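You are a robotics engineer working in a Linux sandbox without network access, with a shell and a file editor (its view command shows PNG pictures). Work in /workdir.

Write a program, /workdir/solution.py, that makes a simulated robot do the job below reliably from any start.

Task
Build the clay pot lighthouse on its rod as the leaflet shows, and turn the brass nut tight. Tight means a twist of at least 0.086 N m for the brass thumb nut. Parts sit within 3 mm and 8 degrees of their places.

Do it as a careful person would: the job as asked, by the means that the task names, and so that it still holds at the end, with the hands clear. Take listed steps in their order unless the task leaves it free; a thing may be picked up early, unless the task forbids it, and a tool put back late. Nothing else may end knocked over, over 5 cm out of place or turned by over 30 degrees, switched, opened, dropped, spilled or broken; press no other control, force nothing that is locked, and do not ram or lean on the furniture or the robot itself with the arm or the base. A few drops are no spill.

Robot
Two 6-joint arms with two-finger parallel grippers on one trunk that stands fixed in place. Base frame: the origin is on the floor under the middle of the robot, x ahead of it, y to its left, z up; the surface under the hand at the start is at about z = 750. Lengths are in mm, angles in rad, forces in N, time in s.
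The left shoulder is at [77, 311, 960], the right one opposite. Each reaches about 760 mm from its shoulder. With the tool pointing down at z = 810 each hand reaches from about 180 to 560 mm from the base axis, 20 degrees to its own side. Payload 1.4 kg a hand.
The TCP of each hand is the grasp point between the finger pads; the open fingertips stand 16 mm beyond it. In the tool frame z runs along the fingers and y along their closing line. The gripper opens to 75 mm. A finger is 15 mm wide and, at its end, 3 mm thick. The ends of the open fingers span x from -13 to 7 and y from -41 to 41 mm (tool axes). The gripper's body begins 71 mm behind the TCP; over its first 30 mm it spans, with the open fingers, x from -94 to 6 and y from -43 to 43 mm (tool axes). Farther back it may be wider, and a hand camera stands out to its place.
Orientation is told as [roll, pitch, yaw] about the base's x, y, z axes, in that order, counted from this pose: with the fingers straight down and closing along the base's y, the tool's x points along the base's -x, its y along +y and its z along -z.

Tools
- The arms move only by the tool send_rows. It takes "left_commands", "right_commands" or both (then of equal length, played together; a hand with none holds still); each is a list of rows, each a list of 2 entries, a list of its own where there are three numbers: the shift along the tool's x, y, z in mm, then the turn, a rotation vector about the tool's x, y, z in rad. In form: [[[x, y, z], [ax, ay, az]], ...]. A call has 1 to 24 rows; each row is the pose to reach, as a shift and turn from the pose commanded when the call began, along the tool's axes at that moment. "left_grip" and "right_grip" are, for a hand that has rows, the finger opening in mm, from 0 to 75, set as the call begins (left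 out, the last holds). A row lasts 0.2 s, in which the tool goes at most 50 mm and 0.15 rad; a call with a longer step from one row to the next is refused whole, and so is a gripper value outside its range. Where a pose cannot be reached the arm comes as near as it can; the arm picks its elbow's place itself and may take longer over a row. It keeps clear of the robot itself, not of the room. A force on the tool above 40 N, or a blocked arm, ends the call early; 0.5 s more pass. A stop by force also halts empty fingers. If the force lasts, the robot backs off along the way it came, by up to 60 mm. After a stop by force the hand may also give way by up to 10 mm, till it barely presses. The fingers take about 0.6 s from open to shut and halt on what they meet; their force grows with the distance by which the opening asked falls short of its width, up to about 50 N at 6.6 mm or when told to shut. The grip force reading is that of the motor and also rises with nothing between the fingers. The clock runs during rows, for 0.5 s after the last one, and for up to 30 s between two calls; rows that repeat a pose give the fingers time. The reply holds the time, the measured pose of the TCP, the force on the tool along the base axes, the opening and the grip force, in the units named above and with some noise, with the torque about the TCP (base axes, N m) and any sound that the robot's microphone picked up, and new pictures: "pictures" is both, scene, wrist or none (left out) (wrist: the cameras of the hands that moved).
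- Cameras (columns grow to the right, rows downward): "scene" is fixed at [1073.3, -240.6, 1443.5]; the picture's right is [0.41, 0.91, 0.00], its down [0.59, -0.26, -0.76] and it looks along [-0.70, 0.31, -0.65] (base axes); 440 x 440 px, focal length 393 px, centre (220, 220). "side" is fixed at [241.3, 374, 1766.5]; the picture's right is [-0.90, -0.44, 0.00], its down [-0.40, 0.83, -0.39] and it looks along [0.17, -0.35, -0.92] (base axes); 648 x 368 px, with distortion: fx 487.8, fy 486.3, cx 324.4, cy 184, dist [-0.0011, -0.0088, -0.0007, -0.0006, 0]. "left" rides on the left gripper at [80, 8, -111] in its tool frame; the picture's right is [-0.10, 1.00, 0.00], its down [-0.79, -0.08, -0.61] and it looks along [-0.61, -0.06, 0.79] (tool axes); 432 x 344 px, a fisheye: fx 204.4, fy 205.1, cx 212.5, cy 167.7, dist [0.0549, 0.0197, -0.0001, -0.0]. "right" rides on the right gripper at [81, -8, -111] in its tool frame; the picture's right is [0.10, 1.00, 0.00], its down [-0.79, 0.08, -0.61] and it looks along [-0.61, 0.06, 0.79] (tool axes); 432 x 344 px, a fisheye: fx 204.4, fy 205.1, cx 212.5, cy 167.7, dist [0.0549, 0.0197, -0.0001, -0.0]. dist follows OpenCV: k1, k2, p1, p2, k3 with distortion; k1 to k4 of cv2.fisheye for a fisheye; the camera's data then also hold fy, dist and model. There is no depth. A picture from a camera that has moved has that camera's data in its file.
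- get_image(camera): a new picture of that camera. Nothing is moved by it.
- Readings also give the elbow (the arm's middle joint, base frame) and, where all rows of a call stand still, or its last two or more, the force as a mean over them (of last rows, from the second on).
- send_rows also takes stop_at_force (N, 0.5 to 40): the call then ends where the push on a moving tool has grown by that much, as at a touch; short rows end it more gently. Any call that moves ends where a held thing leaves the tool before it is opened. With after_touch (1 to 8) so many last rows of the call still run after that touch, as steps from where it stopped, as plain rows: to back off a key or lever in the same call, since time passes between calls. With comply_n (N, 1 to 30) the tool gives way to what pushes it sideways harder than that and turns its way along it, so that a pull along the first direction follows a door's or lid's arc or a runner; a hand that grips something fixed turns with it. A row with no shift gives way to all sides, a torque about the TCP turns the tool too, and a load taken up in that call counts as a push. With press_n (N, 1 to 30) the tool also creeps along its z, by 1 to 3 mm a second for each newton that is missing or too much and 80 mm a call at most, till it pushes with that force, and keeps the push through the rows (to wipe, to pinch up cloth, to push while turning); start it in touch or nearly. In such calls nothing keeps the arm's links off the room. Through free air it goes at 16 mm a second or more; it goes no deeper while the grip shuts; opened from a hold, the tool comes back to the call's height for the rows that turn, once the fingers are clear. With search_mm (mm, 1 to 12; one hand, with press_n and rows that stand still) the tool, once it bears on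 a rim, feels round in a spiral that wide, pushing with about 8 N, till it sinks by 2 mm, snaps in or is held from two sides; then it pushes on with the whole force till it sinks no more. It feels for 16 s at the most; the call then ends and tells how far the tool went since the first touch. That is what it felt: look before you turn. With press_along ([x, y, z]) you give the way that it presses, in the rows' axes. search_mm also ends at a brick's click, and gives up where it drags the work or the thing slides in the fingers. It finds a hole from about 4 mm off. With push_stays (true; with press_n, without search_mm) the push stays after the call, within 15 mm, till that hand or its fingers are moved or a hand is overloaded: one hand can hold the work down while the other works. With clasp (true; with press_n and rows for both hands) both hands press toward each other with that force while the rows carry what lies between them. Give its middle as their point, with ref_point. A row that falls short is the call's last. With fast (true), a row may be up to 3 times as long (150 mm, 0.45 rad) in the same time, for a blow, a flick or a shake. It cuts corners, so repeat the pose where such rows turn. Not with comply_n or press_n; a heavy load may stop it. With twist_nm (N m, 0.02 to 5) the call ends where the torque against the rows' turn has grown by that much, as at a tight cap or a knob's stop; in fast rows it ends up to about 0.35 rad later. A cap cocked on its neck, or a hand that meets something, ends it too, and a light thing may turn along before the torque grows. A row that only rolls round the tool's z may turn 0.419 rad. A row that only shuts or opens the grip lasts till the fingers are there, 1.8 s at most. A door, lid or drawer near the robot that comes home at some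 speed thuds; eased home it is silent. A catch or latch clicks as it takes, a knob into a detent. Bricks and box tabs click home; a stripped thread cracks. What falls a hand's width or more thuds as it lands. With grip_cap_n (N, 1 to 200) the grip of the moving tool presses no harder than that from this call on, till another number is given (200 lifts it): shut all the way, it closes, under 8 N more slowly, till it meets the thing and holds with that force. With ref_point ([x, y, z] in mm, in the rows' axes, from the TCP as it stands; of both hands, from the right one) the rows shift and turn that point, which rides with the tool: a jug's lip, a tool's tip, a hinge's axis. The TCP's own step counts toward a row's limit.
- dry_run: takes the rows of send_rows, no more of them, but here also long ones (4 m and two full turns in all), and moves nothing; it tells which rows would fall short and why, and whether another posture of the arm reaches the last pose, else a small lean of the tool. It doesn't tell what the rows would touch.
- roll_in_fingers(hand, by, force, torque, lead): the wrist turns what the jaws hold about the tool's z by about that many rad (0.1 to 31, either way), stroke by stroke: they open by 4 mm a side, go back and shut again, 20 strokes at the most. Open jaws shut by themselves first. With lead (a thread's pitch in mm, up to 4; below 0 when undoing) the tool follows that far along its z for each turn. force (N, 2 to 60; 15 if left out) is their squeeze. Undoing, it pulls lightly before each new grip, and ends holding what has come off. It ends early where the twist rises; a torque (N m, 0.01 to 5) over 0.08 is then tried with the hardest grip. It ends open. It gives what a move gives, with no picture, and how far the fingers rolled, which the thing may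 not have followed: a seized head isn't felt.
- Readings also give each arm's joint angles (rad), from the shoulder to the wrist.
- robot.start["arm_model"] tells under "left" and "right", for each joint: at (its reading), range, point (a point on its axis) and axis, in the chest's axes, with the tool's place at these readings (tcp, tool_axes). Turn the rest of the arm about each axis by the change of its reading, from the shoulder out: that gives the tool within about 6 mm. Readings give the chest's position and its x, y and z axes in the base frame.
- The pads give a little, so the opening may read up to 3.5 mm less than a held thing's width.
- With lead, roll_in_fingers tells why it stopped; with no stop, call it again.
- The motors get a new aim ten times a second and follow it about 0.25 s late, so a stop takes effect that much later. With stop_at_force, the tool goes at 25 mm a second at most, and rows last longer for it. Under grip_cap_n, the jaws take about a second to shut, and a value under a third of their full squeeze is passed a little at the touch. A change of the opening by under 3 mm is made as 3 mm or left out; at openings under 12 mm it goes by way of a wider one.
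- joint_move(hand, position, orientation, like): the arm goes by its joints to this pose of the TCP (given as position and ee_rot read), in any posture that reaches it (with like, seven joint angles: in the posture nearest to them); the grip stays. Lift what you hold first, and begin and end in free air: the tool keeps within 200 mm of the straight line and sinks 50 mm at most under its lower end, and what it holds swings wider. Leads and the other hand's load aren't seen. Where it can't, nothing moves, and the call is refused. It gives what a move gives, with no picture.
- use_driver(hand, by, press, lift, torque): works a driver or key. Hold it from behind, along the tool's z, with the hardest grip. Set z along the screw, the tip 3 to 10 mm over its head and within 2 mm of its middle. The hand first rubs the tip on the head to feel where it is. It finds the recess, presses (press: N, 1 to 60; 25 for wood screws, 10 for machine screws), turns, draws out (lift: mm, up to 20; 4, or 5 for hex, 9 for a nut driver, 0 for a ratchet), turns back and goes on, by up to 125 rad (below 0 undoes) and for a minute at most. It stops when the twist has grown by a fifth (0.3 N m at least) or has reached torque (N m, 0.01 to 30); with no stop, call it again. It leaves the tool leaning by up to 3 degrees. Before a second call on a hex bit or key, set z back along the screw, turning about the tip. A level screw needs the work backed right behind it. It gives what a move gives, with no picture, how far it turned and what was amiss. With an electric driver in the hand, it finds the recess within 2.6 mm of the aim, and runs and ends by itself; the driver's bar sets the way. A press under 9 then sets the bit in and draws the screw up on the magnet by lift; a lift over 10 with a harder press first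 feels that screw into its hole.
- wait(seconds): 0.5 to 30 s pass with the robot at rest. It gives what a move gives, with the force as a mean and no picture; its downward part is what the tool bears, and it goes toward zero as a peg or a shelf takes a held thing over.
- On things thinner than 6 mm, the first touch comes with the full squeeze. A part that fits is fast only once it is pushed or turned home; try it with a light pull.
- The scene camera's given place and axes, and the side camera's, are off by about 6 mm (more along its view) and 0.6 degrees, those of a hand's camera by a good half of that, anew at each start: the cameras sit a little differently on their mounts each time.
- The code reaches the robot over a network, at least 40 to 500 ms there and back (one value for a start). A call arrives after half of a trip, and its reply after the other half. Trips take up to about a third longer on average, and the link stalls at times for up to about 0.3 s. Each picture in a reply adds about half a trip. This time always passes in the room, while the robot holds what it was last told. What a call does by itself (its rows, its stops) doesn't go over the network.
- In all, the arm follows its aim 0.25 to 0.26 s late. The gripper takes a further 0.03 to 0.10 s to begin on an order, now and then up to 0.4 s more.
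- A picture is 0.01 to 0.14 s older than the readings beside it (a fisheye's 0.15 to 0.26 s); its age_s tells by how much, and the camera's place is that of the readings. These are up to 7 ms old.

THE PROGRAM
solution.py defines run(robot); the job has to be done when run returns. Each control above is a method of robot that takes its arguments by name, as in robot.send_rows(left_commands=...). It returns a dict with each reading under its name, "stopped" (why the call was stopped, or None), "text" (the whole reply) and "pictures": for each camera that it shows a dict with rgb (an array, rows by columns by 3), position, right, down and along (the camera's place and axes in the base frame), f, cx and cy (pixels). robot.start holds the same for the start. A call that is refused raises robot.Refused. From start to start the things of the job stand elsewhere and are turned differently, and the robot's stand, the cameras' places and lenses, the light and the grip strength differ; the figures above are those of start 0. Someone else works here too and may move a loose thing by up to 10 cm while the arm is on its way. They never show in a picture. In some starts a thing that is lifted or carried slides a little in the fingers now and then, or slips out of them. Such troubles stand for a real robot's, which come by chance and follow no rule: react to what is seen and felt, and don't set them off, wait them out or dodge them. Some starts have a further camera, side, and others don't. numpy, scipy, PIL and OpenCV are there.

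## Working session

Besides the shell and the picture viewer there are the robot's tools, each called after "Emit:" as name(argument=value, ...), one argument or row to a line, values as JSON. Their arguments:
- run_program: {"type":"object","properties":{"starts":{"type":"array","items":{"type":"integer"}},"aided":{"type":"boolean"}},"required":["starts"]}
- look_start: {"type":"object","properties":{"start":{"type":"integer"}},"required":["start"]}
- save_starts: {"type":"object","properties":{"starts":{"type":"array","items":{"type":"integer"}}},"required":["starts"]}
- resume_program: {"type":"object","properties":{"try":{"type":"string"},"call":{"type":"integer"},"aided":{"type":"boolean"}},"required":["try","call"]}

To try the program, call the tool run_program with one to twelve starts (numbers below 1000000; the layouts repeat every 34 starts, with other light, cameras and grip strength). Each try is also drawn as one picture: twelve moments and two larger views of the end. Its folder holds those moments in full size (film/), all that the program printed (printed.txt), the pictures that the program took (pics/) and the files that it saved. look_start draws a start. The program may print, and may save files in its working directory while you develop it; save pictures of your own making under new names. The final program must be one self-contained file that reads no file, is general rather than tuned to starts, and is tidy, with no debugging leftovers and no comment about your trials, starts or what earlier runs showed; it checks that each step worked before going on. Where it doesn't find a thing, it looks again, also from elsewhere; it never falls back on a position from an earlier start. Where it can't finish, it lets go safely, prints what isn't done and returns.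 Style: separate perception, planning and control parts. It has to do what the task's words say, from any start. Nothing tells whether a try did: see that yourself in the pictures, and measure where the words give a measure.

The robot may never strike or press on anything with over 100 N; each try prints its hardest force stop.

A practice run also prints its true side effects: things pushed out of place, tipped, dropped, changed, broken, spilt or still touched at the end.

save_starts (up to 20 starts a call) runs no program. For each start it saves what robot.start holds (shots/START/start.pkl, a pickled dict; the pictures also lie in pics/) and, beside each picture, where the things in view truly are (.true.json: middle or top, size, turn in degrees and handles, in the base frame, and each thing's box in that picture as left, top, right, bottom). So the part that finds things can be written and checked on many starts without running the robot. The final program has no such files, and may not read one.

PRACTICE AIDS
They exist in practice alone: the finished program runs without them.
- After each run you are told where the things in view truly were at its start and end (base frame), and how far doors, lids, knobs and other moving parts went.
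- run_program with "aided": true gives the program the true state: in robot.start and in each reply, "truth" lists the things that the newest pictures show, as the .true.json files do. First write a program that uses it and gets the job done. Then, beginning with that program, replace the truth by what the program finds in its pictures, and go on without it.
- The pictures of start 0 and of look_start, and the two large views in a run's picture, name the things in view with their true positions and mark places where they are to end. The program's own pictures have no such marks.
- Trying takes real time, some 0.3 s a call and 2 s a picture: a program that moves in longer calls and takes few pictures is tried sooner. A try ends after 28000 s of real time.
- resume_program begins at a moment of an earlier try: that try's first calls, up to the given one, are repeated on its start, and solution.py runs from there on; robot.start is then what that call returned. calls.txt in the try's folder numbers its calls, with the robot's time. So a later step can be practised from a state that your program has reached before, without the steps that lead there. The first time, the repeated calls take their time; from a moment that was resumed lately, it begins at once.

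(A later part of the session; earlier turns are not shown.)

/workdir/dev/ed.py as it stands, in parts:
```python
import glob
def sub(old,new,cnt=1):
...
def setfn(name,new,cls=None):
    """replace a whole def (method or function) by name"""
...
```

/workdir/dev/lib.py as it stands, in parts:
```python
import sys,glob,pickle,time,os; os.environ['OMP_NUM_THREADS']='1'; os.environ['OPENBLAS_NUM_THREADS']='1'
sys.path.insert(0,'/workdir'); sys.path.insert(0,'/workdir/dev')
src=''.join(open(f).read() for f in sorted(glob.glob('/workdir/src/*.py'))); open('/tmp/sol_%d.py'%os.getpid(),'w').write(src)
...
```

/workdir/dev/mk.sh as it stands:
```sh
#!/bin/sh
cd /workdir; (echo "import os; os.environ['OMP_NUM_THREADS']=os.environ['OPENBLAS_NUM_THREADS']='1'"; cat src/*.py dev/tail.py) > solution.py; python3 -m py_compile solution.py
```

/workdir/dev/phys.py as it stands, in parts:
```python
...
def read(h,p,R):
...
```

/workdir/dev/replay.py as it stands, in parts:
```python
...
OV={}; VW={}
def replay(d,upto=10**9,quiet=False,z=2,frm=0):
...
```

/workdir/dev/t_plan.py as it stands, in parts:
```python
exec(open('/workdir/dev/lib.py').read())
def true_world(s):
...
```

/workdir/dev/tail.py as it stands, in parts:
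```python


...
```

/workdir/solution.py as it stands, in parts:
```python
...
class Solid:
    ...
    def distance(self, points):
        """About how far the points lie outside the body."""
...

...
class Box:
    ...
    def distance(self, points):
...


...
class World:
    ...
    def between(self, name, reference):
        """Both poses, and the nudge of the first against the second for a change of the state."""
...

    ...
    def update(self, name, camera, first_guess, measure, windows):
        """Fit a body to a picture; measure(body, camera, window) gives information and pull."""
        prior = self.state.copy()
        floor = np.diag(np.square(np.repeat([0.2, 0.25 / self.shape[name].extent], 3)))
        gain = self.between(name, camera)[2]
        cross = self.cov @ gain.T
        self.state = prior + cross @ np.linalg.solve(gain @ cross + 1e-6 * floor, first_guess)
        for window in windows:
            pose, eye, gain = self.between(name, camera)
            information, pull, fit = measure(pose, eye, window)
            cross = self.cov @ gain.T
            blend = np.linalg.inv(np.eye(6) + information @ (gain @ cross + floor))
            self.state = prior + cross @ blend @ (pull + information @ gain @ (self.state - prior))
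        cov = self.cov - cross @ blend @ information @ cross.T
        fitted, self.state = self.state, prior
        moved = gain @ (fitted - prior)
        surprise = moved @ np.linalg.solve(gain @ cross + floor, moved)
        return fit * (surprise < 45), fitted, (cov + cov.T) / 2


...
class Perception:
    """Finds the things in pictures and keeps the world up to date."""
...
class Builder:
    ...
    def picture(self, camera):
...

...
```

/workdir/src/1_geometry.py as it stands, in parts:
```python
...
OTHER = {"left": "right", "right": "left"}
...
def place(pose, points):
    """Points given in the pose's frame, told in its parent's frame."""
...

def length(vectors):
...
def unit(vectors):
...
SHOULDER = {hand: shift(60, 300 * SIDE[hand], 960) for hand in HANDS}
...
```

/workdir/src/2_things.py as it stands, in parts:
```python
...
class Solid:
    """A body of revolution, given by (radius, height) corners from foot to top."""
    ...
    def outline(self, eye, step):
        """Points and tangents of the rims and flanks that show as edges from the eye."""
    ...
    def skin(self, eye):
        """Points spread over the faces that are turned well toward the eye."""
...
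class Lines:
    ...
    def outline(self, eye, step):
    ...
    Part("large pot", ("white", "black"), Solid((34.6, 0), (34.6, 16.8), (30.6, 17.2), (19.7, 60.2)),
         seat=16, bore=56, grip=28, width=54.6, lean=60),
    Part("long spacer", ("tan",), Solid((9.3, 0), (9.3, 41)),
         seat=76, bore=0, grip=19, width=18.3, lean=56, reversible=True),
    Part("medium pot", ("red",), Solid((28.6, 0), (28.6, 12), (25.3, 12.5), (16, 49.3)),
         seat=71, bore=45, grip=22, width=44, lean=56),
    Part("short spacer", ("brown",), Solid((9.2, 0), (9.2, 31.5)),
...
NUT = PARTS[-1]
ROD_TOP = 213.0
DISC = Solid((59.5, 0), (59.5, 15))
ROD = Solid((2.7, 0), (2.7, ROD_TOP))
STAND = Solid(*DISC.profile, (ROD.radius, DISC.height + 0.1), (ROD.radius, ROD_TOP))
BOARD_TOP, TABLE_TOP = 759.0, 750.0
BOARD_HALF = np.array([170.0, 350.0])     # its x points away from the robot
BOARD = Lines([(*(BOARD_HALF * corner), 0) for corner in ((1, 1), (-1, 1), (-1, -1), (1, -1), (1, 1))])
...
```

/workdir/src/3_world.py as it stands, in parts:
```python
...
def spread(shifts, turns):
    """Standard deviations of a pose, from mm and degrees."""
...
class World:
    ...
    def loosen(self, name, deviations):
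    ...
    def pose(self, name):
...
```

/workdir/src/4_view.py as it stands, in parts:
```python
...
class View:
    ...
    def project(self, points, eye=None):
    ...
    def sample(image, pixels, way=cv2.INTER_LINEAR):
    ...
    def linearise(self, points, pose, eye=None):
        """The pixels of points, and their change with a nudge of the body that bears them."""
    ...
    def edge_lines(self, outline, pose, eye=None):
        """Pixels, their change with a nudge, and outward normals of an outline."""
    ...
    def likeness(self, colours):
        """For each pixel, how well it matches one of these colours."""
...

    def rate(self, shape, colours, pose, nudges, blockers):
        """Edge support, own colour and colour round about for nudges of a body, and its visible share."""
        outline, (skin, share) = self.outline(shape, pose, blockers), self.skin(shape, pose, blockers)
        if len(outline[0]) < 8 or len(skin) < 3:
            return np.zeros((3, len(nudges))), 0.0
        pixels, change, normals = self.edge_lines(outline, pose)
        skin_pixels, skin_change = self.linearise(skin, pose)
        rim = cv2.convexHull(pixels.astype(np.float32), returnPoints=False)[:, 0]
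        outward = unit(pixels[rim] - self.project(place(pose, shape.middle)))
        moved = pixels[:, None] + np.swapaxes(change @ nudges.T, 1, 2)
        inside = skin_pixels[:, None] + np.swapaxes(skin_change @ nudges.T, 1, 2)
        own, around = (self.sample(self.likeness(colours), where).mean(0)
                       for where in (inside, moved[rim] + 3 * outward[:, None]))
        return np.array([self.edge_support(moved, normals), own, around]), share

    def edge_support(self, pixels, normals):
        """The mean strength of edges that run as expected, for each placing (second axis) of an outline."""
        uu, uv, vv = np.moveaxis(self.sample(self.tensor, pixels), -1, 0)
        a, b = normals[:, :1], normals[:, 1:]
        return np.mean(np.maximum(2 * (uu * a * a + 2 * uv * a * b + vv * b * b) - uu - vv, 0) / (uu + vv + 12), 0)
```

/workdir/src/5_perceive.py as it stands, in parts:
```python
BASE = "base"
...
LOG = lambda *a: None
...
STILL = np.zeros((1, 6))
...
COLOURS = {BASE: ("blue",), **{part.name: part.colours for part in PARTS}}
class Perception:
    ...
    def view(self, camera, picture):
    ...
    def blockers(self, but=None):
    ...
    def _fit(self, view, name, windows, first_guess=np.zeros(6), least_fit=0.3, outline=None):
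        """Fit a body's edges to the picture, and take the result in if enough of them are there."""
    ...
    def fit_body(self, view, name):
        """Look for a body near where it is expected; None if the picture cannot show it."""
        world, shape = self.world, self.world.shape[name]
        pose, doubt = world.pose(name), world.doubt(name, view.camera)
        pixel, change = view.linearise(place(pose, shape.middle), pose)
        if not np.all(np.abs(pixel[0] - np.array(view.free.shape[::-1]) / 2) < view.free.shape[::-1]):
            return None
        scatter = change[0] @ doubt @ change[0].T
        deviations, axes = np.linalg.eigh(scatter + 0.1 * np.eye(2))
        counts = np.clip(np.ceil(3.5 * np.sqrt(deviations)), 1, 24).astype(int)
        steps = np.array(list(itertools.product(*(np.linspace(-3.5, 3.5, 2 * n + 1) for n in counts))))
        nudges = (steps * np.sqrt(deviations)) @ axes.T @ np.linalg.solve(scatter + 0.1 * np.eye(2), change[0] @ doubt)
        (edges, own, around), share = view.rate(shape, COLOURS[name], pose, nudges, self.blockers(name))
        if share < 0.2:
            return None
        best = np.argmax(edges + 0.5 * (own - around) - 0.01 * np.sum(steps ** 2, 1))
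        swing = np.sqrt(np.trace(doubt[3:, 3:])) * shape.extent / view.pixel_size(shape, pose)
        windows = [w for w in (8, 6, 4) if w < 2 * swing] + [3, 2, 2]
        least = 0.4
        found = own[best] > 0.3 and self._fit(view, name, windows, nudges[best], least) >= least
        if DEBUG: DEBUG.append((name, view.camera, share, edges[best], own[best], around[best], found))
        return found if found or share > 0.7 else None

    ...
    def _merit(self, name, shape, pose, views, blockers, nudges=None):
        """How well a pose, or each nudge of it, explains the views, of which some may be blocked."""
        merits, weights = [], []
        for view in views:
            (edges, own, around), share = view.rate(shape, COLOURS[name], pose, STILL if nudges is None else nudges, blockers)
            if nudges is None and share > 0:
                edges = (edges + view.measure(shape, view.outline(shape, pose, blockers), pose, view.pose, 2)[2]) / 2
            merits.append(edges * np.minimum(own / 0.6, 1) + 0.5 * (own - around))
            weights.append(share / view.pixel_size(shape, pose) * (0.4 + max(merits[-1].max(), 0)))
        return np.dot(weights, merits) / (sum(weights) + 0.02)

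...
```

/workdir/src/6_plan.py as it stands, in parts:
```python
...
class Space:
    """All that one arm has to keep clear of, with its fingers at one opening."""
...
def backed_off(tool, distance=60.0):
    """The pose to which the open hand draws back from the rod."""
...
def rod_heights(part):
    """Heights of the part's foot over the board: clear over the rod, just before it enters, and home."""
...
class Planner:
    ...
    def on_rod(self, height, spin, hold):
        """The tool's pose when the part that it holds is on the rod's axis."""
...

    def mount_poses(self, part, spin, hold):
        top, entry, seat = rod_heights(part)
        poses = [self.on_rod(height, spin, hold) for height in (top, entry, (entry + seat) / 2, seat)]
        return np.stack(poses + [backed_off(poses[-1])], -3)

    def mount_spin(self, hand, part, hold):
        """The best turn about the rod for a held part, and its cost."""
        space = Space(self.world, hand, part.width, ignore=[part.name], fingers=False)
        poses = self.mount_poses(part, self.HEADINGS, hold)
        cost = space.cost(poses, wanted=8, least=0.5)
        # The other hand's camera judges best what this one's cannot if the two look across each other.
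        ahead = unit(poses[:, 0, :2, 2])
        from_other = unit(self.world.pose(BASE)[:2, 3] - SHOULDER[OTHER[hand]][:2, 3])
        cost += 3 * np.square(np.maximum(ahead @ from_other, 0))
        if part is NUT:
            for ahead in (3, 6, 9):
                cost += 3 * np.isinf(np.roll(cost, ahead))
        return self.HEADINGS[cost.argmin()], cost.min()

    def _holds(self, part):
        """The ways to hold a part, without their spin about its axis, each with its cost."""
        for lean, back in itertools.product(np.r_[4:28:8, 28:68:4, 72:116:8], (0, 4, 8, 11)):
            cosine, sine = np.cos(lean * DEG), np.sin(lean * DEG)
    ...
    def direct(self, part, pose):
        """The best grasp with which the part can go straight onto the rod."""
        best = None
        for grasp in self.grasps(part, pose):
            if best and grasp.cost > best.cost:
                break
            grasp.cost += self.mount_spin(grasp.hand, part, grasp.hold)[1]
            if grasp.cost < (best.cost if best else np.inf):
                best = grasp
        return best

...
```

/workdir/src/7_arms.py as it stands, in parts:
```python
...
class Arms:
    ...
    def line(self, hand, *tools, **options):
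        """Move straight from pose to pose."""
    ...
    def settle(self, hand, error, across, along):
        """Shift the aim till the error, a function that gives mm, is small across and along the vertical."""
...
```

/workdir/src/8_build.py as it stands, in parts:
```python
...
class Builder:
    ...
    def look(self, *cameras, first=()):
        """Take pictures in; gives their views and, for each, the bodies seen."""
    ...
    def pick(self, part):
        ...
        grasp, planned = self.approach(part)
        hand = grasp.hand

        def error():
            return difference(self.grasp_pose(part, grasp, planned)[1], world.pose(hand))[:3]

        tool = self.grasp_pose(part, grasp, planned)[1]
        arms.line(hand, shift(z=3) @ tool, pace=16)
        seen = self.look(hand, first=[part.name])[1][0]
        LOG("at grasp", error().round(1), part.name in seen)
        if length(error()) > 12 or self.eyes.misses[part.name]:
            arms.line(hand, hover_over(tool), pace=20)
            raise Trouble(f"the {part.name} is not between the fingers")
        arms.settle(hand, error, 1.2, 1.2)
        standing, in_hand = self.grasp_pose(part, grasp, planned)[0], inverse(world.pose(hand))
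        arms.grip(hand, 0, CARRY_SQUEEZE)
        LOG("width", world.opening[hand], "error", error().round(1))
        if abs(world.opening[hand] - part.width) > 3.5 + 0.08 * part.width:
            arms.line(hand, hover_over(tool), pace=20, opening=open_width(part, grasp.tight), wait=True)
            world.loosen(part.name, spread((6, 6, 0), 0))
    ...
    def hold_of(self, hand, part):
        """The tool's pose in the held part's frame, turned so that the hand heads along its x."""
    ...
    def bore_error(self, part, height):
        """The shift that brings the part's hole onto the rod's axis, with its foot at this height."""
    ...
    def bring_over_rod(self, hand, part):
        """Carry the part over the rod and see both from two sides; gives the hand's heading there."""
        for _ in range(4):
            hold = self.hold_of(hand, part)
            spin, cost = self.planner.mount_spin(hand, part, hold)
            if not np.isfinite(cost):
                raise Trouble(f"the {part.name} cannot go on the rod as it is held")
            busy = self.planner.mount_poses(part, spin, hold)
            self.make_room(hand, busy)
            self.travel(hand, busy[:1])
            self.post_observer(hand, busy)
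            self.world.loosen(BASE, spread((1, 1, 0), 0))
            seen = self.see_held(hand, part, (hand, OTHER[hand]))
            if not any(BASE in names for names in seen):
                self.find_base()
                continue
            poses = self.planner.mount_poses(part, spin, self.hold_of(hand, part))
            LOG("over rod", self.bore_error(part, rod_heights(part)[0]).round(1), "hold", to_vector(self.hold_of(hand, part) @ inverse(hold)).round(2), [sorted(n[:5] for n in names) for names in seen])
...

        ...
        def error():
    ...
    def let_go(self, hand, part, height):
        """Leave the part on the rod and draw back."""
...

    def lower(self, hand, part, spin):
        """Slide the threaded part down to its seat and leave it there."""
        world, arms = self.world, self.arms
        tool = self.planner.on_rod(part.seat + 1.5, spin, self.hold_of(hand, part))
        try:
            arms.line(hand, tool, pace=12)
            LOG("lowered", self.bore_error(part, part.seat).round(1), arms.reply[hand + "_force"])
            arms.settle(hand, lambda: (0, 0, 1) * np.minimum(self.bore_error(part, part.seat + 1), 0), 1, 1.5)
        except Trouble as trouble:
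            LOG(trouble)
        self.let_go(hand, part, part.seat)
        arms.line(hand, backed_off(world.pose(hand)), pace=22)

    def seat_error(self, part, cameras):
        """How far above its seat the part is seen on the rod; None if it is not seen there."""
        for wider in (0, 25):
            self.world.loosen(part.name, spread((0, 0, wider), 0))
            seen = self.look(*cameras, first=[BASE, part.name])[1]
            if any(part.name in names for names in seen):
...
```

View /workdir/v.png

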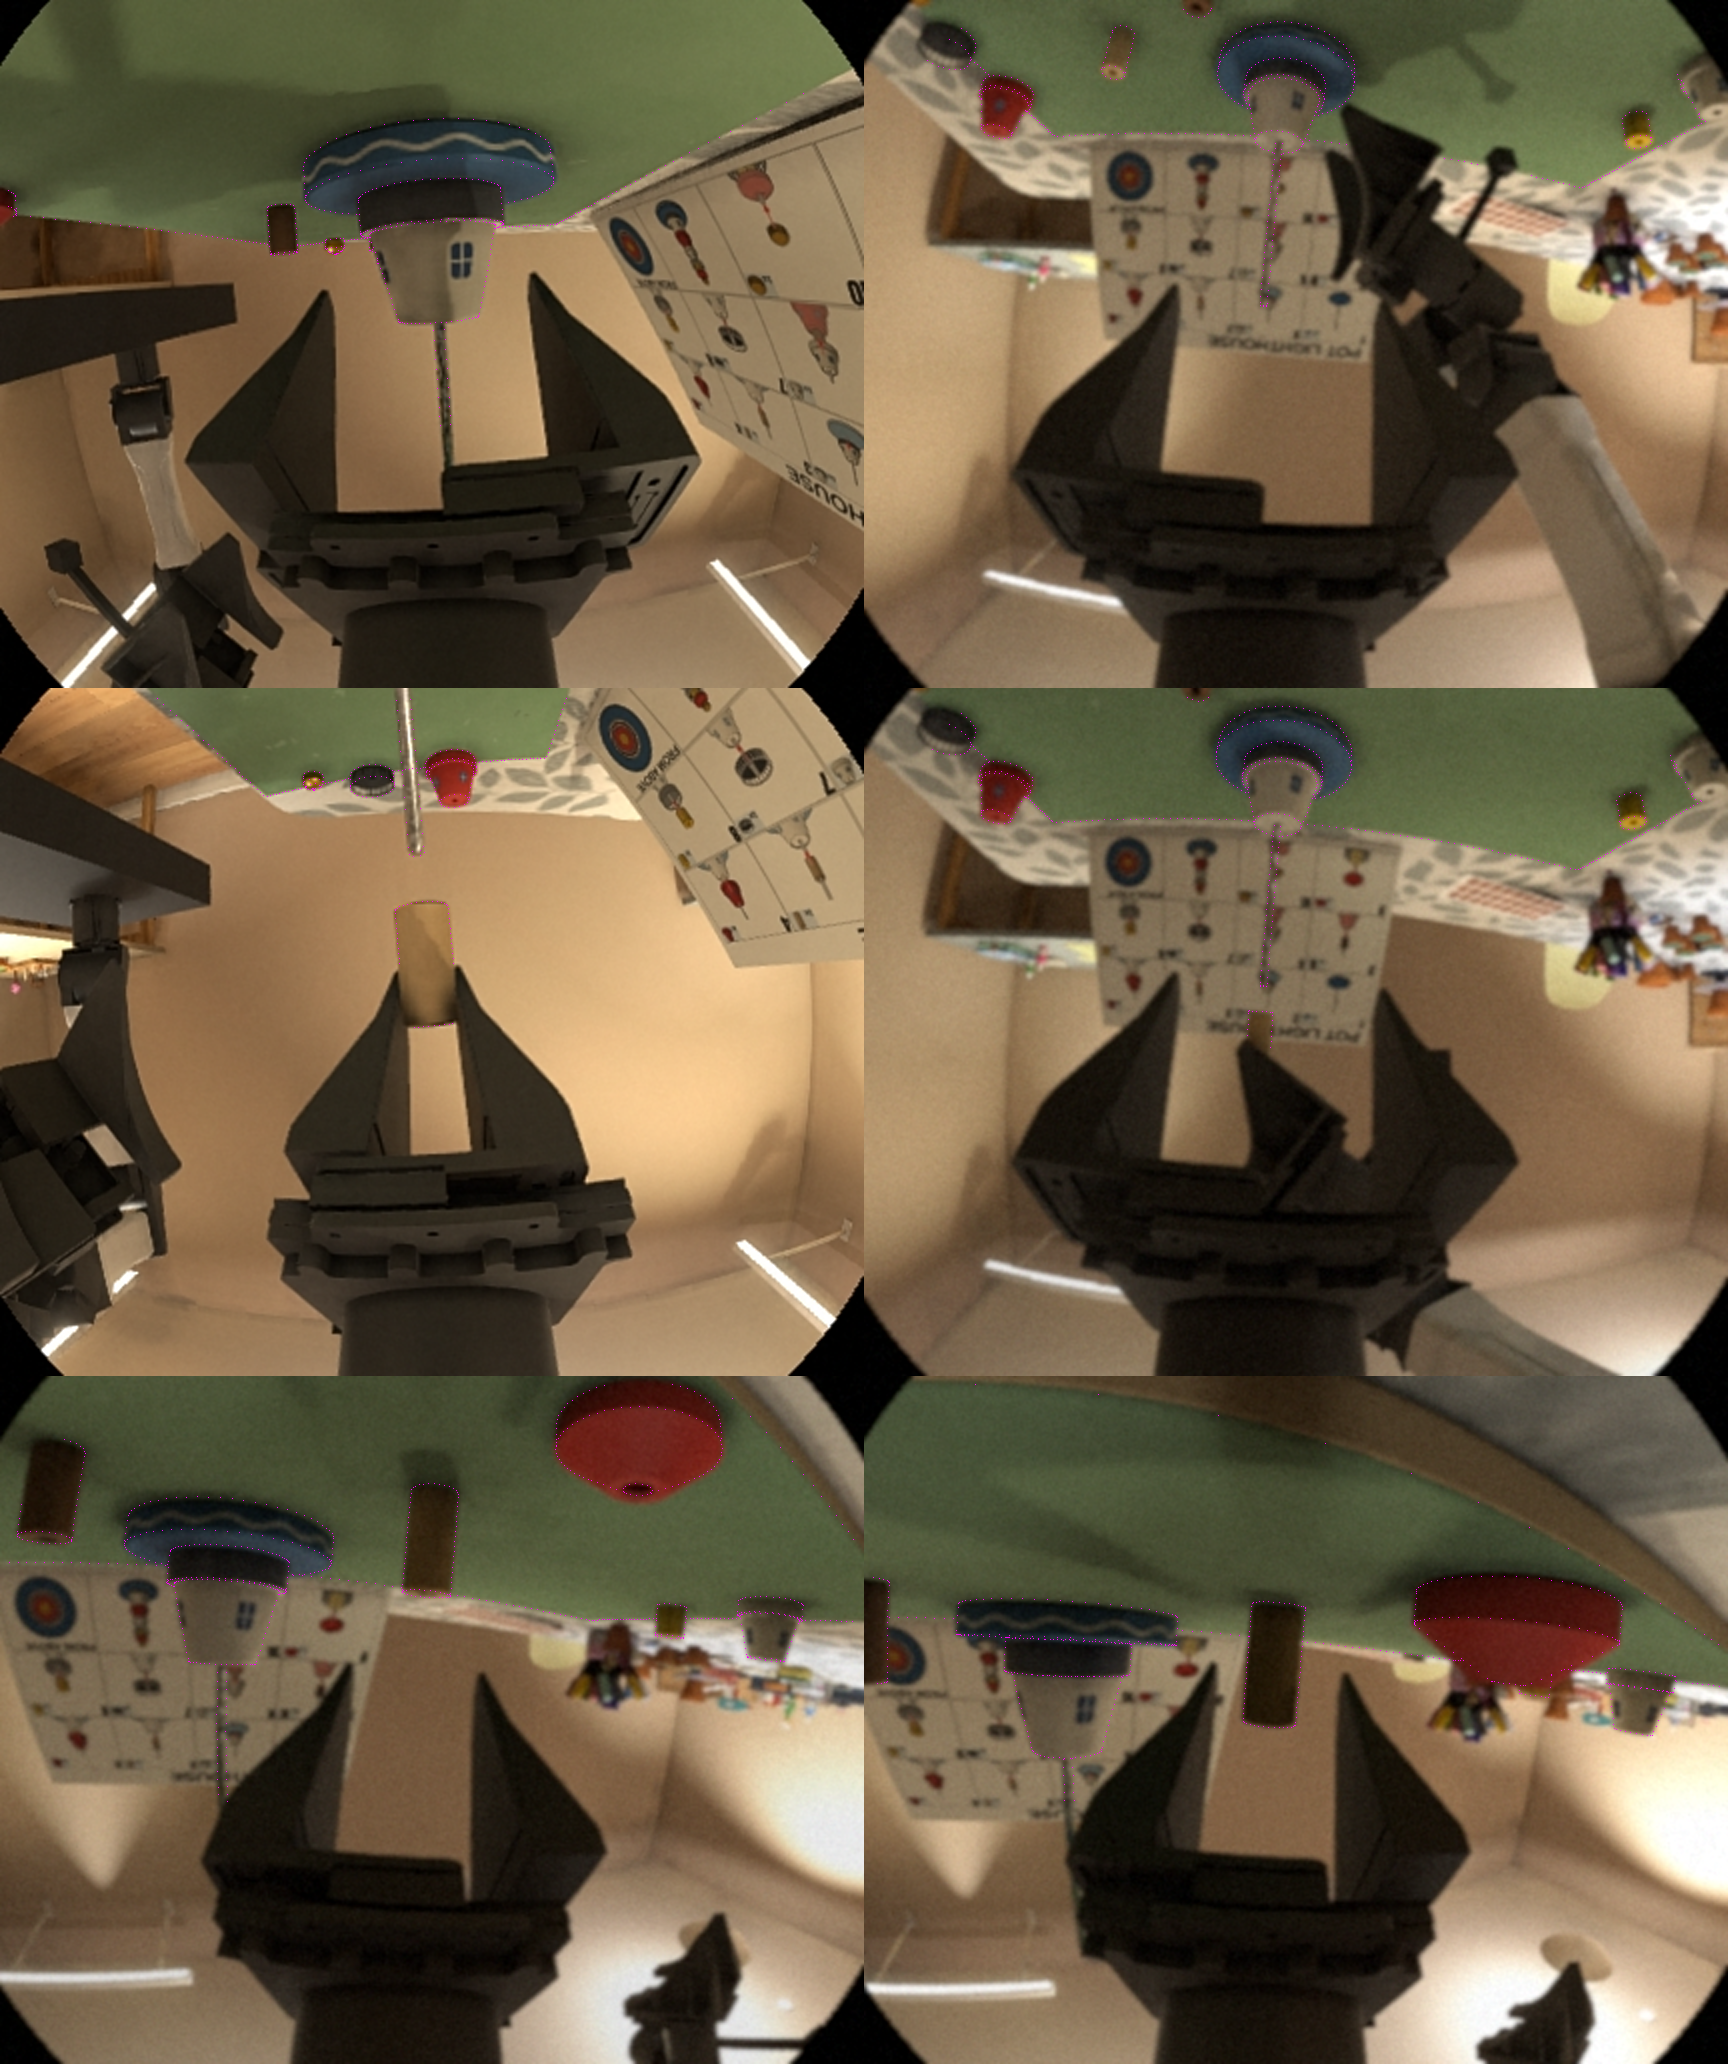

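```bash
cd /workdir && cat > /tmp/e.py <<'E'
import sys; sys.path.insert(0,'/workdir/dev')
from ed import *
sub("STAND = Solid(*DISC.profile, (ROD.radius, DISC.height + 0.1), (ROD.radius, ROD_TOP))\n",
    "STAND = Solid(*DISC.profile, (ROD.radius, DISC.height + 0.1), (ROD.radius, ROD_TOP))\nSTAND.skin = DISC.skin      # the rod has no colour of its own\n")
setfn("rate",'''    def rate(self, shape, colours, pose, nudges, blockers):
        """Edge support, own colour and colour round about for nudges of a body, its visible share and edge count."""
        outline, (skin, share) = self.outline(shape, pose, blockers), self.skin(shape, pose, blockers)
        ratings, count = np.zeros((3, len(nudges))), len(outline[0])
        if count < 8:
            return ratings, 0.0, count
        pixels, change, normals = self.edge_lines(outline, pose)
        moved = pixels[:, None] + np.swapaxes(change @ nudges.T, 1, 2)
        ratings[0] = self.edge_support(moved, normals)
        if len(skin) < 3:
            return ratings, 0.0, count
        skin_pixels, skin_change = self.linearise(skin, pose)
        rim = cv2.convexHull(pixels.astype(np.float32), returnPoints=False)[:, 0]
        outward = unit(pixels[rim] - self.project(place(pose, shape.middle)))
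        inside = skin_pixels[:, None] + np.swapaxes(skin_change @ nudges.T, 1, 2)
        ratings[1:] = [self.sample(self.likeness(colours), where).mean(0)
                       for where in (inside, moved[rim] + 3 * outward[:, None])]
        return ratings, share, count
''')
sub("""        (edges, own, around), share = view.rate(shape, COLOURS[name], pose, nudges, self.blockers(name))
        if share < 0.2:
            return None
""","""        (edges, own, around), share, count = view.rate(shape, COLOURS[name], pose, nudges, self.blockers(name))
        large = count >= 30      # then the edges alone can tell, whatever shade does to the colours
        if share < 0.2 and not large:
            return None
""")
sub("""        least = 0.4
        found = own[best] > 0.3 and self._fit(view, name, windows, nudges[best], least) >= least
""","""        least = 0.4 if own[best] > 0.3 else 0.58
        found = (large or own[best] > 0.3) and self._fit(view, name, windows, nudges[best], least) >= least
""")
sub("(edges, own, around), share = view.rate(shape, COLOURS[name], pose, STILL","(edges, own, around), share, _ = view.rate(shape, COLOURS[name], pose, STILL")
sub("merits.append(edges * np.minimum(own / 0.6, 1) + 0.5 * (own - around))","merits.append(edges * np.minimum(own / 0.6 + np.clip(count / 100 - 0.3, 0, 0.8), 1) + 0.5 * (own - around))")
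sub("(edges, own, around), share, _ = view.rate","(edges, own, around), share, count = view.rate")
sub("seat=76, bore=0, grip=19, width=18.3, lean=56","seat=76, bore=0, grip=19, width=18.3, lean=60")
sub("seat=71, bore=45, grip=22, width=44, lean=56","seat=71, bore=45, grip=22, width=44, lean=58")
sub("seat=16, bore=56, grip=28, width=54.6","seat=16, bore=56, grip=28, width=52.5")
setfn("mount_poses",'''    def mount_poses(self, part, spin, hold, short=0.0):
        """The tool's poses over the rod, on its way down to so far short of the seat, and drawn back."""
        top, entry, seat = rod_heights(part)
        end = max(min(seat + short, entry - 17), seat)
        poses = [self.on_rod(height, spin, hold) for height in (top, entry, (entry + end) / 2, end)]
        return np.stack(poses + [backed_off(poses[-1])], -3)
''')
setfn("mount_spin",'''    def mount_spin(self, hand, part, hold):
        """The best turn about the rod for a held part, how far short of its seat it is let go, and the cost."""
        space = Space(self.world, hand, part.width, ignore=[part.name], fingers=False)
        for short in (0, 8, 16, 26):
            poses = self.mount_poses(part, self.HEADINGS, hold, short)
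            cost = space.cost(poses, wanted=8, least=1.5) + short / 4
            if np.isfinite(cost.min()):
                break
        # The other hand's camera judges best what this one's cannot if the two look across each other.
        ahead = unit(poses[:, 0, :2, 2])
        from_other = unit(self.world.pose(BASE)[:2, 3] - SHOULDER[OTHER[hand]][:2, 3])
        cost += 3 * np.square(np.maximum(ahead @ from_other, 0))
        if part is NUT:
            for ahead in (3, 6, 9):
                cost += 3 * np.isinf(np.roll(cost, ahead))
        return self.HEADINGS[cost.argmin()], short, cost.min()
''')
sub("self.mount_spin(grasp.hand, part, grasp.hold)[1]","self.mount_spin(grasp.hand, part, grasp.hold)[2]")
sub("spin, cost = self.planner.mount_spin(hand, part, hold)","spin, short, cost = self.planner.mount_spin(hand, part, hold)")
sub("busy = self.planner.mount_poses(part, spin, hold)","busy = self.planner.mount_poses(part, spin, hold, short)")
sub("poses = self.planner.mount_poses(part, spin, self.hold_of(hand, part))","poses = self.planner.mount_poses(part, spin, self.hold_of(hand, part), short)")
setfn("lower",'''    def lower(self, hand, part, spin):
        """Slide the threaded part down as far as the hand clears the rod, and leave it there."""
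        world, arms = self.world, self.arms
        heights = part.seat + np.arange(1.5, 30, 2)
        tools = np.array([self.planner.on_rod(height, spin, self.hold_of(hand, part)) for height in heights])
        space = Space(world, hand, part.width, ignore=[part.name], fingers=False)
        clear = np.isfinite(space.cost(tools[:, None], least=0.5))
        lowest = clear.argmax() if clear.any() else -1
        try:
            if tools[lowest, 2, 3] < world.pose(hand)[2, 3]:
                arms.line(hand, tools[lowest], pace=12)
            LOG("lowered", self.bore_error(part, part.seat).round(1), "short", heights[lowest] - part.seat, arms.reply[hand + "_force"])
            arms.settle(hand, lambda: (0, 0, 1) * np.minimum(self.bore_error(part, heights[lowest] - 0.5), 0), 1, 1.5)
        except Trouble as trouble:
            LOG(trouble)
        self.let_go(hand, part, part.seat)
        arms.line(hand, backed_off(world.pose(hand)), pace=22)
''')
sub("""        seen = self.look(hand, first=[part.name])[1][0]
        LOG("at grasp", error().round(1), part.name in seen)
        if length(error()) > 12 or self.eyes.misses[part.name]:
""","""        (view,), (seen,) = self.look(hand, first=[part.name])
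        if self.eyes.misses[part.name]:
            world.loosen(part.name, spread((5, 5, 0), 0))
            self.eyes.fit_body(view, part.name)
        LOG("at grasp", error().round(1), part.name in seen)
        if length(error()) > 12:
""")
E
python3 /tmp/e.py && sh dev/mk.sh; cat > /tmp/a.py <<'E'
exec(open('/workdir/dev/lib.py').read()); exec(open('/workdir/dev/replay.py').read())
class D(list):
    def append(s,e):
        if isinstance(e,tuple) and e[0] in('base','long spacer') and len(OV)>0: print('  ',e[0],e[1],np.round(e[2:6],2),e[6])
DEBUG=D([0])
b,L=replay('/workdir/runs/023_start10',160,frm=39)
E
python3 /tmp/a.py | cut -c1-150 | tail -42
```

```text
   base right camera [1.   0.64 0.86 0.12] True
   long spacer right camera [1.   0.59 0.94 0.08] True
40 over rod [ 1.2 -2.   6.7] hold [-0.21 -0.03 -0.42  0.   -0.01 -0.  ] [['brass', 'large', 'mediu', 'raile'], ['base', 'lante', 'large', 'long ', 'me
   long spacer left camera [1.   0.68 0.97 0.07] True
   base right camera [1.   0.67 0.88 0.13] True
   long spacer right camera [1.   0.59 0.94 0.07] True
46 align [ 0.4 -0.2 -1. ] sd [0.69 0.42 0.34] [[True, False], [True, True]] tilt [ 0.1 -0.6]
47 past 14.2 [-0.6, -0.6, 0.4]
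   base left camera [0.  0.7 0.  0. ] True
   long spacer left camera [1.   0.65 0.94 0.06] True
   base right camera [1.   0.69 0.86 0.13] True
   long spacer right camera [1.   0.63 0.95 0.07] True
49 seen past [ 1.1 -0.5 14.7]
50 lowered [-0.6 -0.6 -0.7] short 1.5 [-1.3, 0.3, -0.5]
   base left camera [1.   0.69 0.69 0.07] True
   base right camera [0.55 0.38 0.76 0.22] False
   long spacer right camera [1.   0.58 0.94 0.07] True
54 seat [-0.6 -3.7 -0.6] [-0.2 -1.7] [[True, True], [True, False]] base [488.3 -21.7]
54 grasp long spacer right lean 56 cost 1.1 tight False relay False at [ 444. -165.  792.]
END diverged at 56: get_image scene vs send_rows None
```

```bash
cd /workdir && ls runs/023_start10 | head; cat > /tmp/e.py <<'E'
import sys; sys.path.insert(0,'/workdir/dev')
from ed import *
sub("""        floor = np.diag(np.square(np.repeat([0.2, 0.25 / self.shape[name].extent], 3)))
        gain = self.between(name, camera)[2]
""","""        pose, eye, gain = self.between(name, camera)
        # No picture tells a pose better than this, least of all its distance.
        floor = np.diag(np.square(np.repeat([0.2, 0.25 / self.shape[name].extent], 3)))
        if isinstance(self.shape[name], Solid):
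            sight = 0.012 * (pose - eye)[:3, 3]
            floor[:3, :3] += np.outer(sight, sight)
""")
E
python3 /tmp/e.py; cat > dev/tail.py <<'E'


_run = run
def run(robot):
    import pickle, time, traceback, sys, copy
    global LOG
    log = [('start', {}, robot.start)]; out = open('trace.txt', 'w'); t0 = time.time(); state = {'t': 0}; snaps = []
    class Spy:
        Refused = robot.Refused; start = robot.start
        def __getattr__(s, name):
            def call(**k):
                r = getattr(robot, name)(**k); log.append((name, k, r)); state['t'] = r.get('time', state['t'])
                for p in r.get('pictures', {}).values(): p['call'] = len(log) - 1
                return r
            return call
    def LOG(*a): print('%d/%.0f' % (len(log) - 1, state['t']), *a, file=out, flush=True)
    track = Perception.track
    def spy_track(self, view, *a, **k):
        seen = track(self, view, *a, **k); w = self.world
        snaps.append((view.picture.get('call'), set(seen), copy.deepcopy(dict(slots=w.slots, state=w.state, anchor=w.anchor, parent=w.parent, reading=w.reading, opening=w.opening, names=list(w.shape), tones=self.board_tones))))
        return seen
    Perception.track = spy_track
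    np.set_printoptions(suppress=True, linewidth=200)
    try: _run(Spy())
    except Exception: LOG(traceback.format_exc()); print('CRASH', traceback.format_exc()[-400:])
    finally:
        LOG('real', round(time.time() - t0), 'cpu', round(time.process_time()))
        for _, _, r in log[1:]:
            for p in r.get('pictures', {}).values(): p['rgb'] = cv2.imencode('.png', p['rgb'])[1]
        pickle.dump(log, open('log.pkl', 'wb')); pickle.dump(snaps, open('snaps.pkl', 'wb'))
E
cat > dev/mk.sh <<'E'
#!/bin/sh
cd /workdir; (echo "import os; os.environ['OMP_NUM_THREADS']=os.environ['OPENBLAS_NUM_THREADS']='1'"; cat src/*.py dev/tail.py) > solution.py; python3 -m py_compile solution.py
n=$(ls runs | tail -1 | cut -c1-3 | sed 's/^0*//'); mkdir -p dev/vers; cat src/*.py > dev/vers/$(printf %03d $((n+1))).py
E
sh dev/mk.sh; ls dev/vers; du -sh runs/023_start1; df -h . | tail -1
```

```text
calls.txt
film
film.png
log.pkl
pics
printed.txt
solution.py
trace.txt
024.py
99M	runs/023_start1
/dev/vda        252G  2.2G   80G   3% /
```

Emit:
run_program(
  starts=[1,3,10,25],
)

```text
start 1: the program ran to its end; ended at 221 s after 149 calls; force stops 0; side effects: none; picture: runs/024_start1/film.png
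truly, at the start (base frame, mm): lighthouse base middle [388.0, 32.0, 866.0], turned 82.0 degrees; large pot middle [472.0, 307.0, 789.0], turned 37.0 degrees; long spacer middle [277.0, 163.0, 779.0], turned -131.0 degrees; medium pot middle [450.0, -322.0, 784.0], turned 142.0 degrees; short spacer middle [201.0, -290.0, 775.0], turned -162.0 degrees; small pot middle [342.0, 189.0, 779.0], turned 124.0 degrees; railed gallery middle [266.0, -18.0, 767.0], turned -30.0 degrees; lantern middle [274.0, -147.0, 772.0], turned -117.0 degrees; lantern roof middle [363.0, -288.0, 768.0], turned 81.0 degrees; brass thumb nut middle [264.0, -84.0, 768.0], turned 71.0 degrees; green project board middle [363.0, -32.0, 754.0], turned -90.0 degrees; pot lighthouse leaflet middle [658.0, -118.0, 883.0], turned -92.0 degrees; statice sprig middle [491.0, 399.0, 793.0], turned 180.0 degrees
truly, at the end (base frame, mm): lighthouse base middle [374.0, -25.0, 866.0], turned 82.0 degrees; large pot middle [374.0, -26.0, 805.0], turned -67.0 degrees; long spacer middle [374.0, -26.0, 855.0], turned -92.0 degrees; medium pot middle [374.0, -26.0, 855.0], turned -150.0 degrees; short spacer middle [201.0, -290.0, 775.0], turned -162.0 degrees; small pot middle [342.0, 189.0, 779.0], turned 124.0 degrees; railed gallery middle [266.0, -18.0, 767.0], turned -30.0 degrees; lantern middle [274.0, -147.0, 772.0], turned -117.0 degrees; lantern roof middle [363.0, -288.0, 768.0], turned 81.0 degrees; brass thumb nut middle [264.0, -84.0, 768.0], turned 71.0 degrees; statice sprig middle [491.0, 399.0, 793.0], turned 180.0 degrees; grey marker cap middle [543.0, 464.0, 845.0], turned -116.0 degrees; bunny tail middle [504.0, 423.0, 799.0], turned 180.0 degrees; straw flower middle [520.0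, 404.0, 799.0], turned 180.0 degrees; seed head middle [506.0, 396.0, 794.0], turned 180.0 degrees; lemon yellow marker cap middle [530.0, 493.0, 838.0], turned -175.0 degrees
Not done: the short spacer is not built in: the left arm fell short. Not on the rod: short spacer, small pot, railed gallery, lantern, lantern roof, brass thumb nut. The nut is not tight.

start 3: the program ran to its end; ended at 428 s after 265 calls; force stops 0; side effects: none; picture: runs/024_start3/film.png
truly, at the start (base frame, mm): lighthouse base middle [526.0, 106.0, 866.0], turned -86.0 degrees; large pot middle [588.0, 245.0, 789.0], turned -163.0 degrees; long spacer middle [463.0, 193.0, 779.0], turned -19.0 degrees; medium pot middle [570.0, -190.0, 784.0], turned -150.0 degrees; short spacer middle [480.0, -266.0, 775.0], turned 47.0 degrees; small pot middle [328.0, 267.0, 779.0], turned -110.0 degrees; railed gallery middle [357.0, -171.0, 767.0], turned 137.0 degrees; lantern middle [458.0, 281.0, 772.0], turned 138.0 degrees; lantern roof middle [604.0, -93.0, 768.0], turned -19.0 degrees; brass thumb nut middle [373.0, 15.0, 768.0], turned -90.0 degrees; green project board middle [466.0, 40.0, 754.0], turned -88.0 degrees; statice sprig middle [591.0, 499.0, 793.0], turned 180.0 degrees; small cotton boll middle [587.0, 509.0, 788.0], turned 180.0 degrees; seed head middle [606.0, 496.0, 794.0], turned 180.0 degrees; bunny tail middle [604.0, 523.0, 799.0], turned 180.0 degrees; cotton boll middle [598.0, 537.0, 791.0], turned 180.0 degrees
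truly, at the end (base frame, mm): lighthouse base middle [525.0, 107.0, 866.0], turned -86.0 degrees; large pot middle [525.0, 108.0, 805.0], turned 151.0 degrees; medium pot middle [524.0, 107.0, 855.0], turned -158.0 degrees; short spacer middle [524.0, 107.0, 896.0], turned 85.0 degrees; small pot middle [483.0, 316.0, 778.0], turned 29.0 degrees; railed gallery middle [357.0, -171.0, 767.0], turned 137.0 degrees; lantern middle [467.0, 285.0, 772.0], turned 147.0 degrees; lantern roof middle [604.0, -93.0, 768.0], turned -19.0 degrees; brass thumb nut middle [373.0, 15.0, 768.0], turned -90.0 degrees; statice sprig middle [591.0, 499.0, 793.0], turned 180.0 degrees; small cotton boll middle [587.0, 509.0, 788.0], turned 180.0 degrees; seed head middle [606.0, 496.0, 794.0], turned 180.0 degrees; straw flower middle [620.0, 504.0, 799.0], turned 180.0 degrees; bunny tail middle [604.0, 523.0, 799.0], turned 180.0 degrees; cotton boll middle [598.0, 537.0, 791.0], turned 180.0 degrees; berry sprig middle [628.0, 515.0, 795.0], turned 180.0 degrees
Not done: the small pot is not built in: no hand can take the small pot where it is. Not on the rod: small pot, railed gallery, lantern, lantern roof, brass thumb nut. The nut is not tight.

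start 10: the program ran to its end; ended at 756 s after 527 calls; force stops 0; side effects: none; picture: runs/024_start10/film.png
truly, at the start (base frame, mm): lighthouse base middle [493.0, -25.0, 866.0], turned -172.0 degrees; large pot middle [517.0, 330.0, 789.0], turned 49.0 degrees; long spacer middle [453.0, -160.0, 779.0], turned 93.0 degrees; medium pot middle [528.0, -318.0, 784.0], turned 60.0 degrees; short spacer middle [392.0, -86.0, 775.0], turned 116.0 degrees; small pot middle [350.0, 302.0, 779.0], turned -148.0 degrees; railed gallery middle [437.0, -327.0, 767.0], turned 16.0 degrees; lantern middle [438.0, 307.0, 772.0], turned 4.0 degrees; lantern roof middle [304.0, 69.0, 768.0], turned -68.0 degrees; brass thumb nut middle [371.0, -304.0, 768.0], turned -25.0 degrees; statice sprig middle [591.0, 449.0, 793.0], turned 180.0 degrees; bunny tail middle [604.0, 473.0, 799.0], turned 180.0 degrees; green project board middle [451.0, 24.0, 754.0], turned -87.0 degrees; cotton boll middle [598.0, 487.0, 791.0], turned 180.0 degrees; straw flower middle [620.0, 454.0, 799.0], turned 180.0 degrees; dried flower pot middle [612.0, 462.0, 770.0], turned 180.0 degrees
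truly, at the end (base frame, mm): lighthouse base middle [499.0, -26.0, 866.0], turned 48.0 degrees; large pot middle [500.0, -26.0, 805.0], turned -165.0 degrees; medium pot middle [499.0, -25.0, 855.0], turned 26.0 degrees; small pot middle [500.0, -25.0, 895.0], turned 91.0 degrees; railed gallery middle [499.0, -25.0, 922.0], turned -32.0 degrees; lantern middle [500.0, -26.0, 932.0], turned -131.0 degrees; lantern roof middle [500.0, -25.0, 954.0], turned 138.0 degrees; brass thumb nut middle [499.0, -26.0, 972.0], turned 49.0 degrees; statice sprig middle [591.0, 449.0, 793.0], turned 180.0 degrees; straw flower middle [620.0, 454.0, 799.0], turned 180.0 degrees; cotton boll middle [598.0, 487.0, 791.0], turned 180.0 degrees; grey marker cap middle [643.0, 514.0, 845.0], turned -116.0 degrees; lemon yellow marker cap middle [630.0, 543.0, 838.0], turned -175.0 degrees; mint marker cap middle [657.0, 498.0, 842.0], turned -126.0 degrees; dried flower pot middle [612.0, 462.0, 770.0], turned 180.0 degrees; paper blossom middle [625.0, 491.0, 793.0], turned 180.0 degrees
The lighthouse is built and its nut is tight.

start 25: the program ran to its end; ended at 769 s after 512 calls; force stops 0; side effects: none; picture: runs/024_start25/film.png
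truly, at the start (base frame, mm): lighthouse base middle [388.0, 154.0, 866.0], turned -88.0 degrees; large pot middle [260.0, 157.0, 789.0], turned 133.0 degrees; long spacer middle [366.0, 453.0, 779.0], turned 84.0 degrees; medium pot middle [410.0, -152.0, 784.0], turned -11.0 degrees; short spacer middle [501.0, 6.0, 775.0], turned -105.0 degrees; small pot middle [506.0, 221.0, 779.0], turned 125.0 degrees; railed gallery middle [278.0, -151.0, 767.0], turned 97.0 degrees; lantern middle [310.0, 396.0, 772.0], turned -131.0 degrees; lantern roof middle [345.0, 279.0, 768.0], turned 16.0 degrees; brass thumb nut middle [232.0, 236.0, 768.0], turned -13.0 degrees; green project board middle [358.0, 153.0, 754.0], turned -88.0 degrees; statice sprig middle [491.0, 599.0, 793.0], turned 180.0 degrees; seed head middle [507.0, 596.0, 794.0], turned 180.0 degrees; small cotton boll middle [487.0, 609.0, 788.0], turned 180.0 degrees; straw flower middle [521.0, 604.0, 799.0], turned 180.0 degrees; bunny tail middle [504.0, 623.0, 799.0], turned 180.0 degrees
truly, at the end (base frame, mm): lighthouse base middle [392.0, 169.0, 866.0], turned 134.0 degrees; large pot middle [393.0, 169.0, 805.0], turned -13.0 degrees; medium pot middle [392.0, 169.0, 855.0], turned -140.0 degrees; small pot middle [392.0, 169.0, 895.0], turned -148.0 degrees; railed gallery middle [392.0, 169.0, 922.0], turned -114.0 degrees; lantern middle [392.0, 169.0, 932.0], turned -178.0 degrees; lantern roof middle [392.0, 170.0, 954.0], turned -80.0 degrees; brass thumb nut middle [392.0, 169.0, 972.0], turned 37.0 degrees; statice sprig middle [491.0, 599.0, 793.0], turned 180.0 degrees; seed head middle [507.0, 596.0, 794.0], turned 180.0 degrees; straw flower middle [521.0, 604.0, 799.0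], turned 180.0 degrees; small cotton boll middle [487.0, 609.0, 788.0], turned 180.0 degrees; green project board middle [358.0, 153.0, 754.0], turned -88.0 degrees; bunny tail middle [504.0, 623.0, 799.0], turned 180.0 degrees; berry sprig middle [528.0, 615.0, 795.0], turned 180.0 degrees; mint marker cap middle [557.0, 648.0, 842.0], turned -126.0 degrees
The lighthouse is built and its nut is tight.
```

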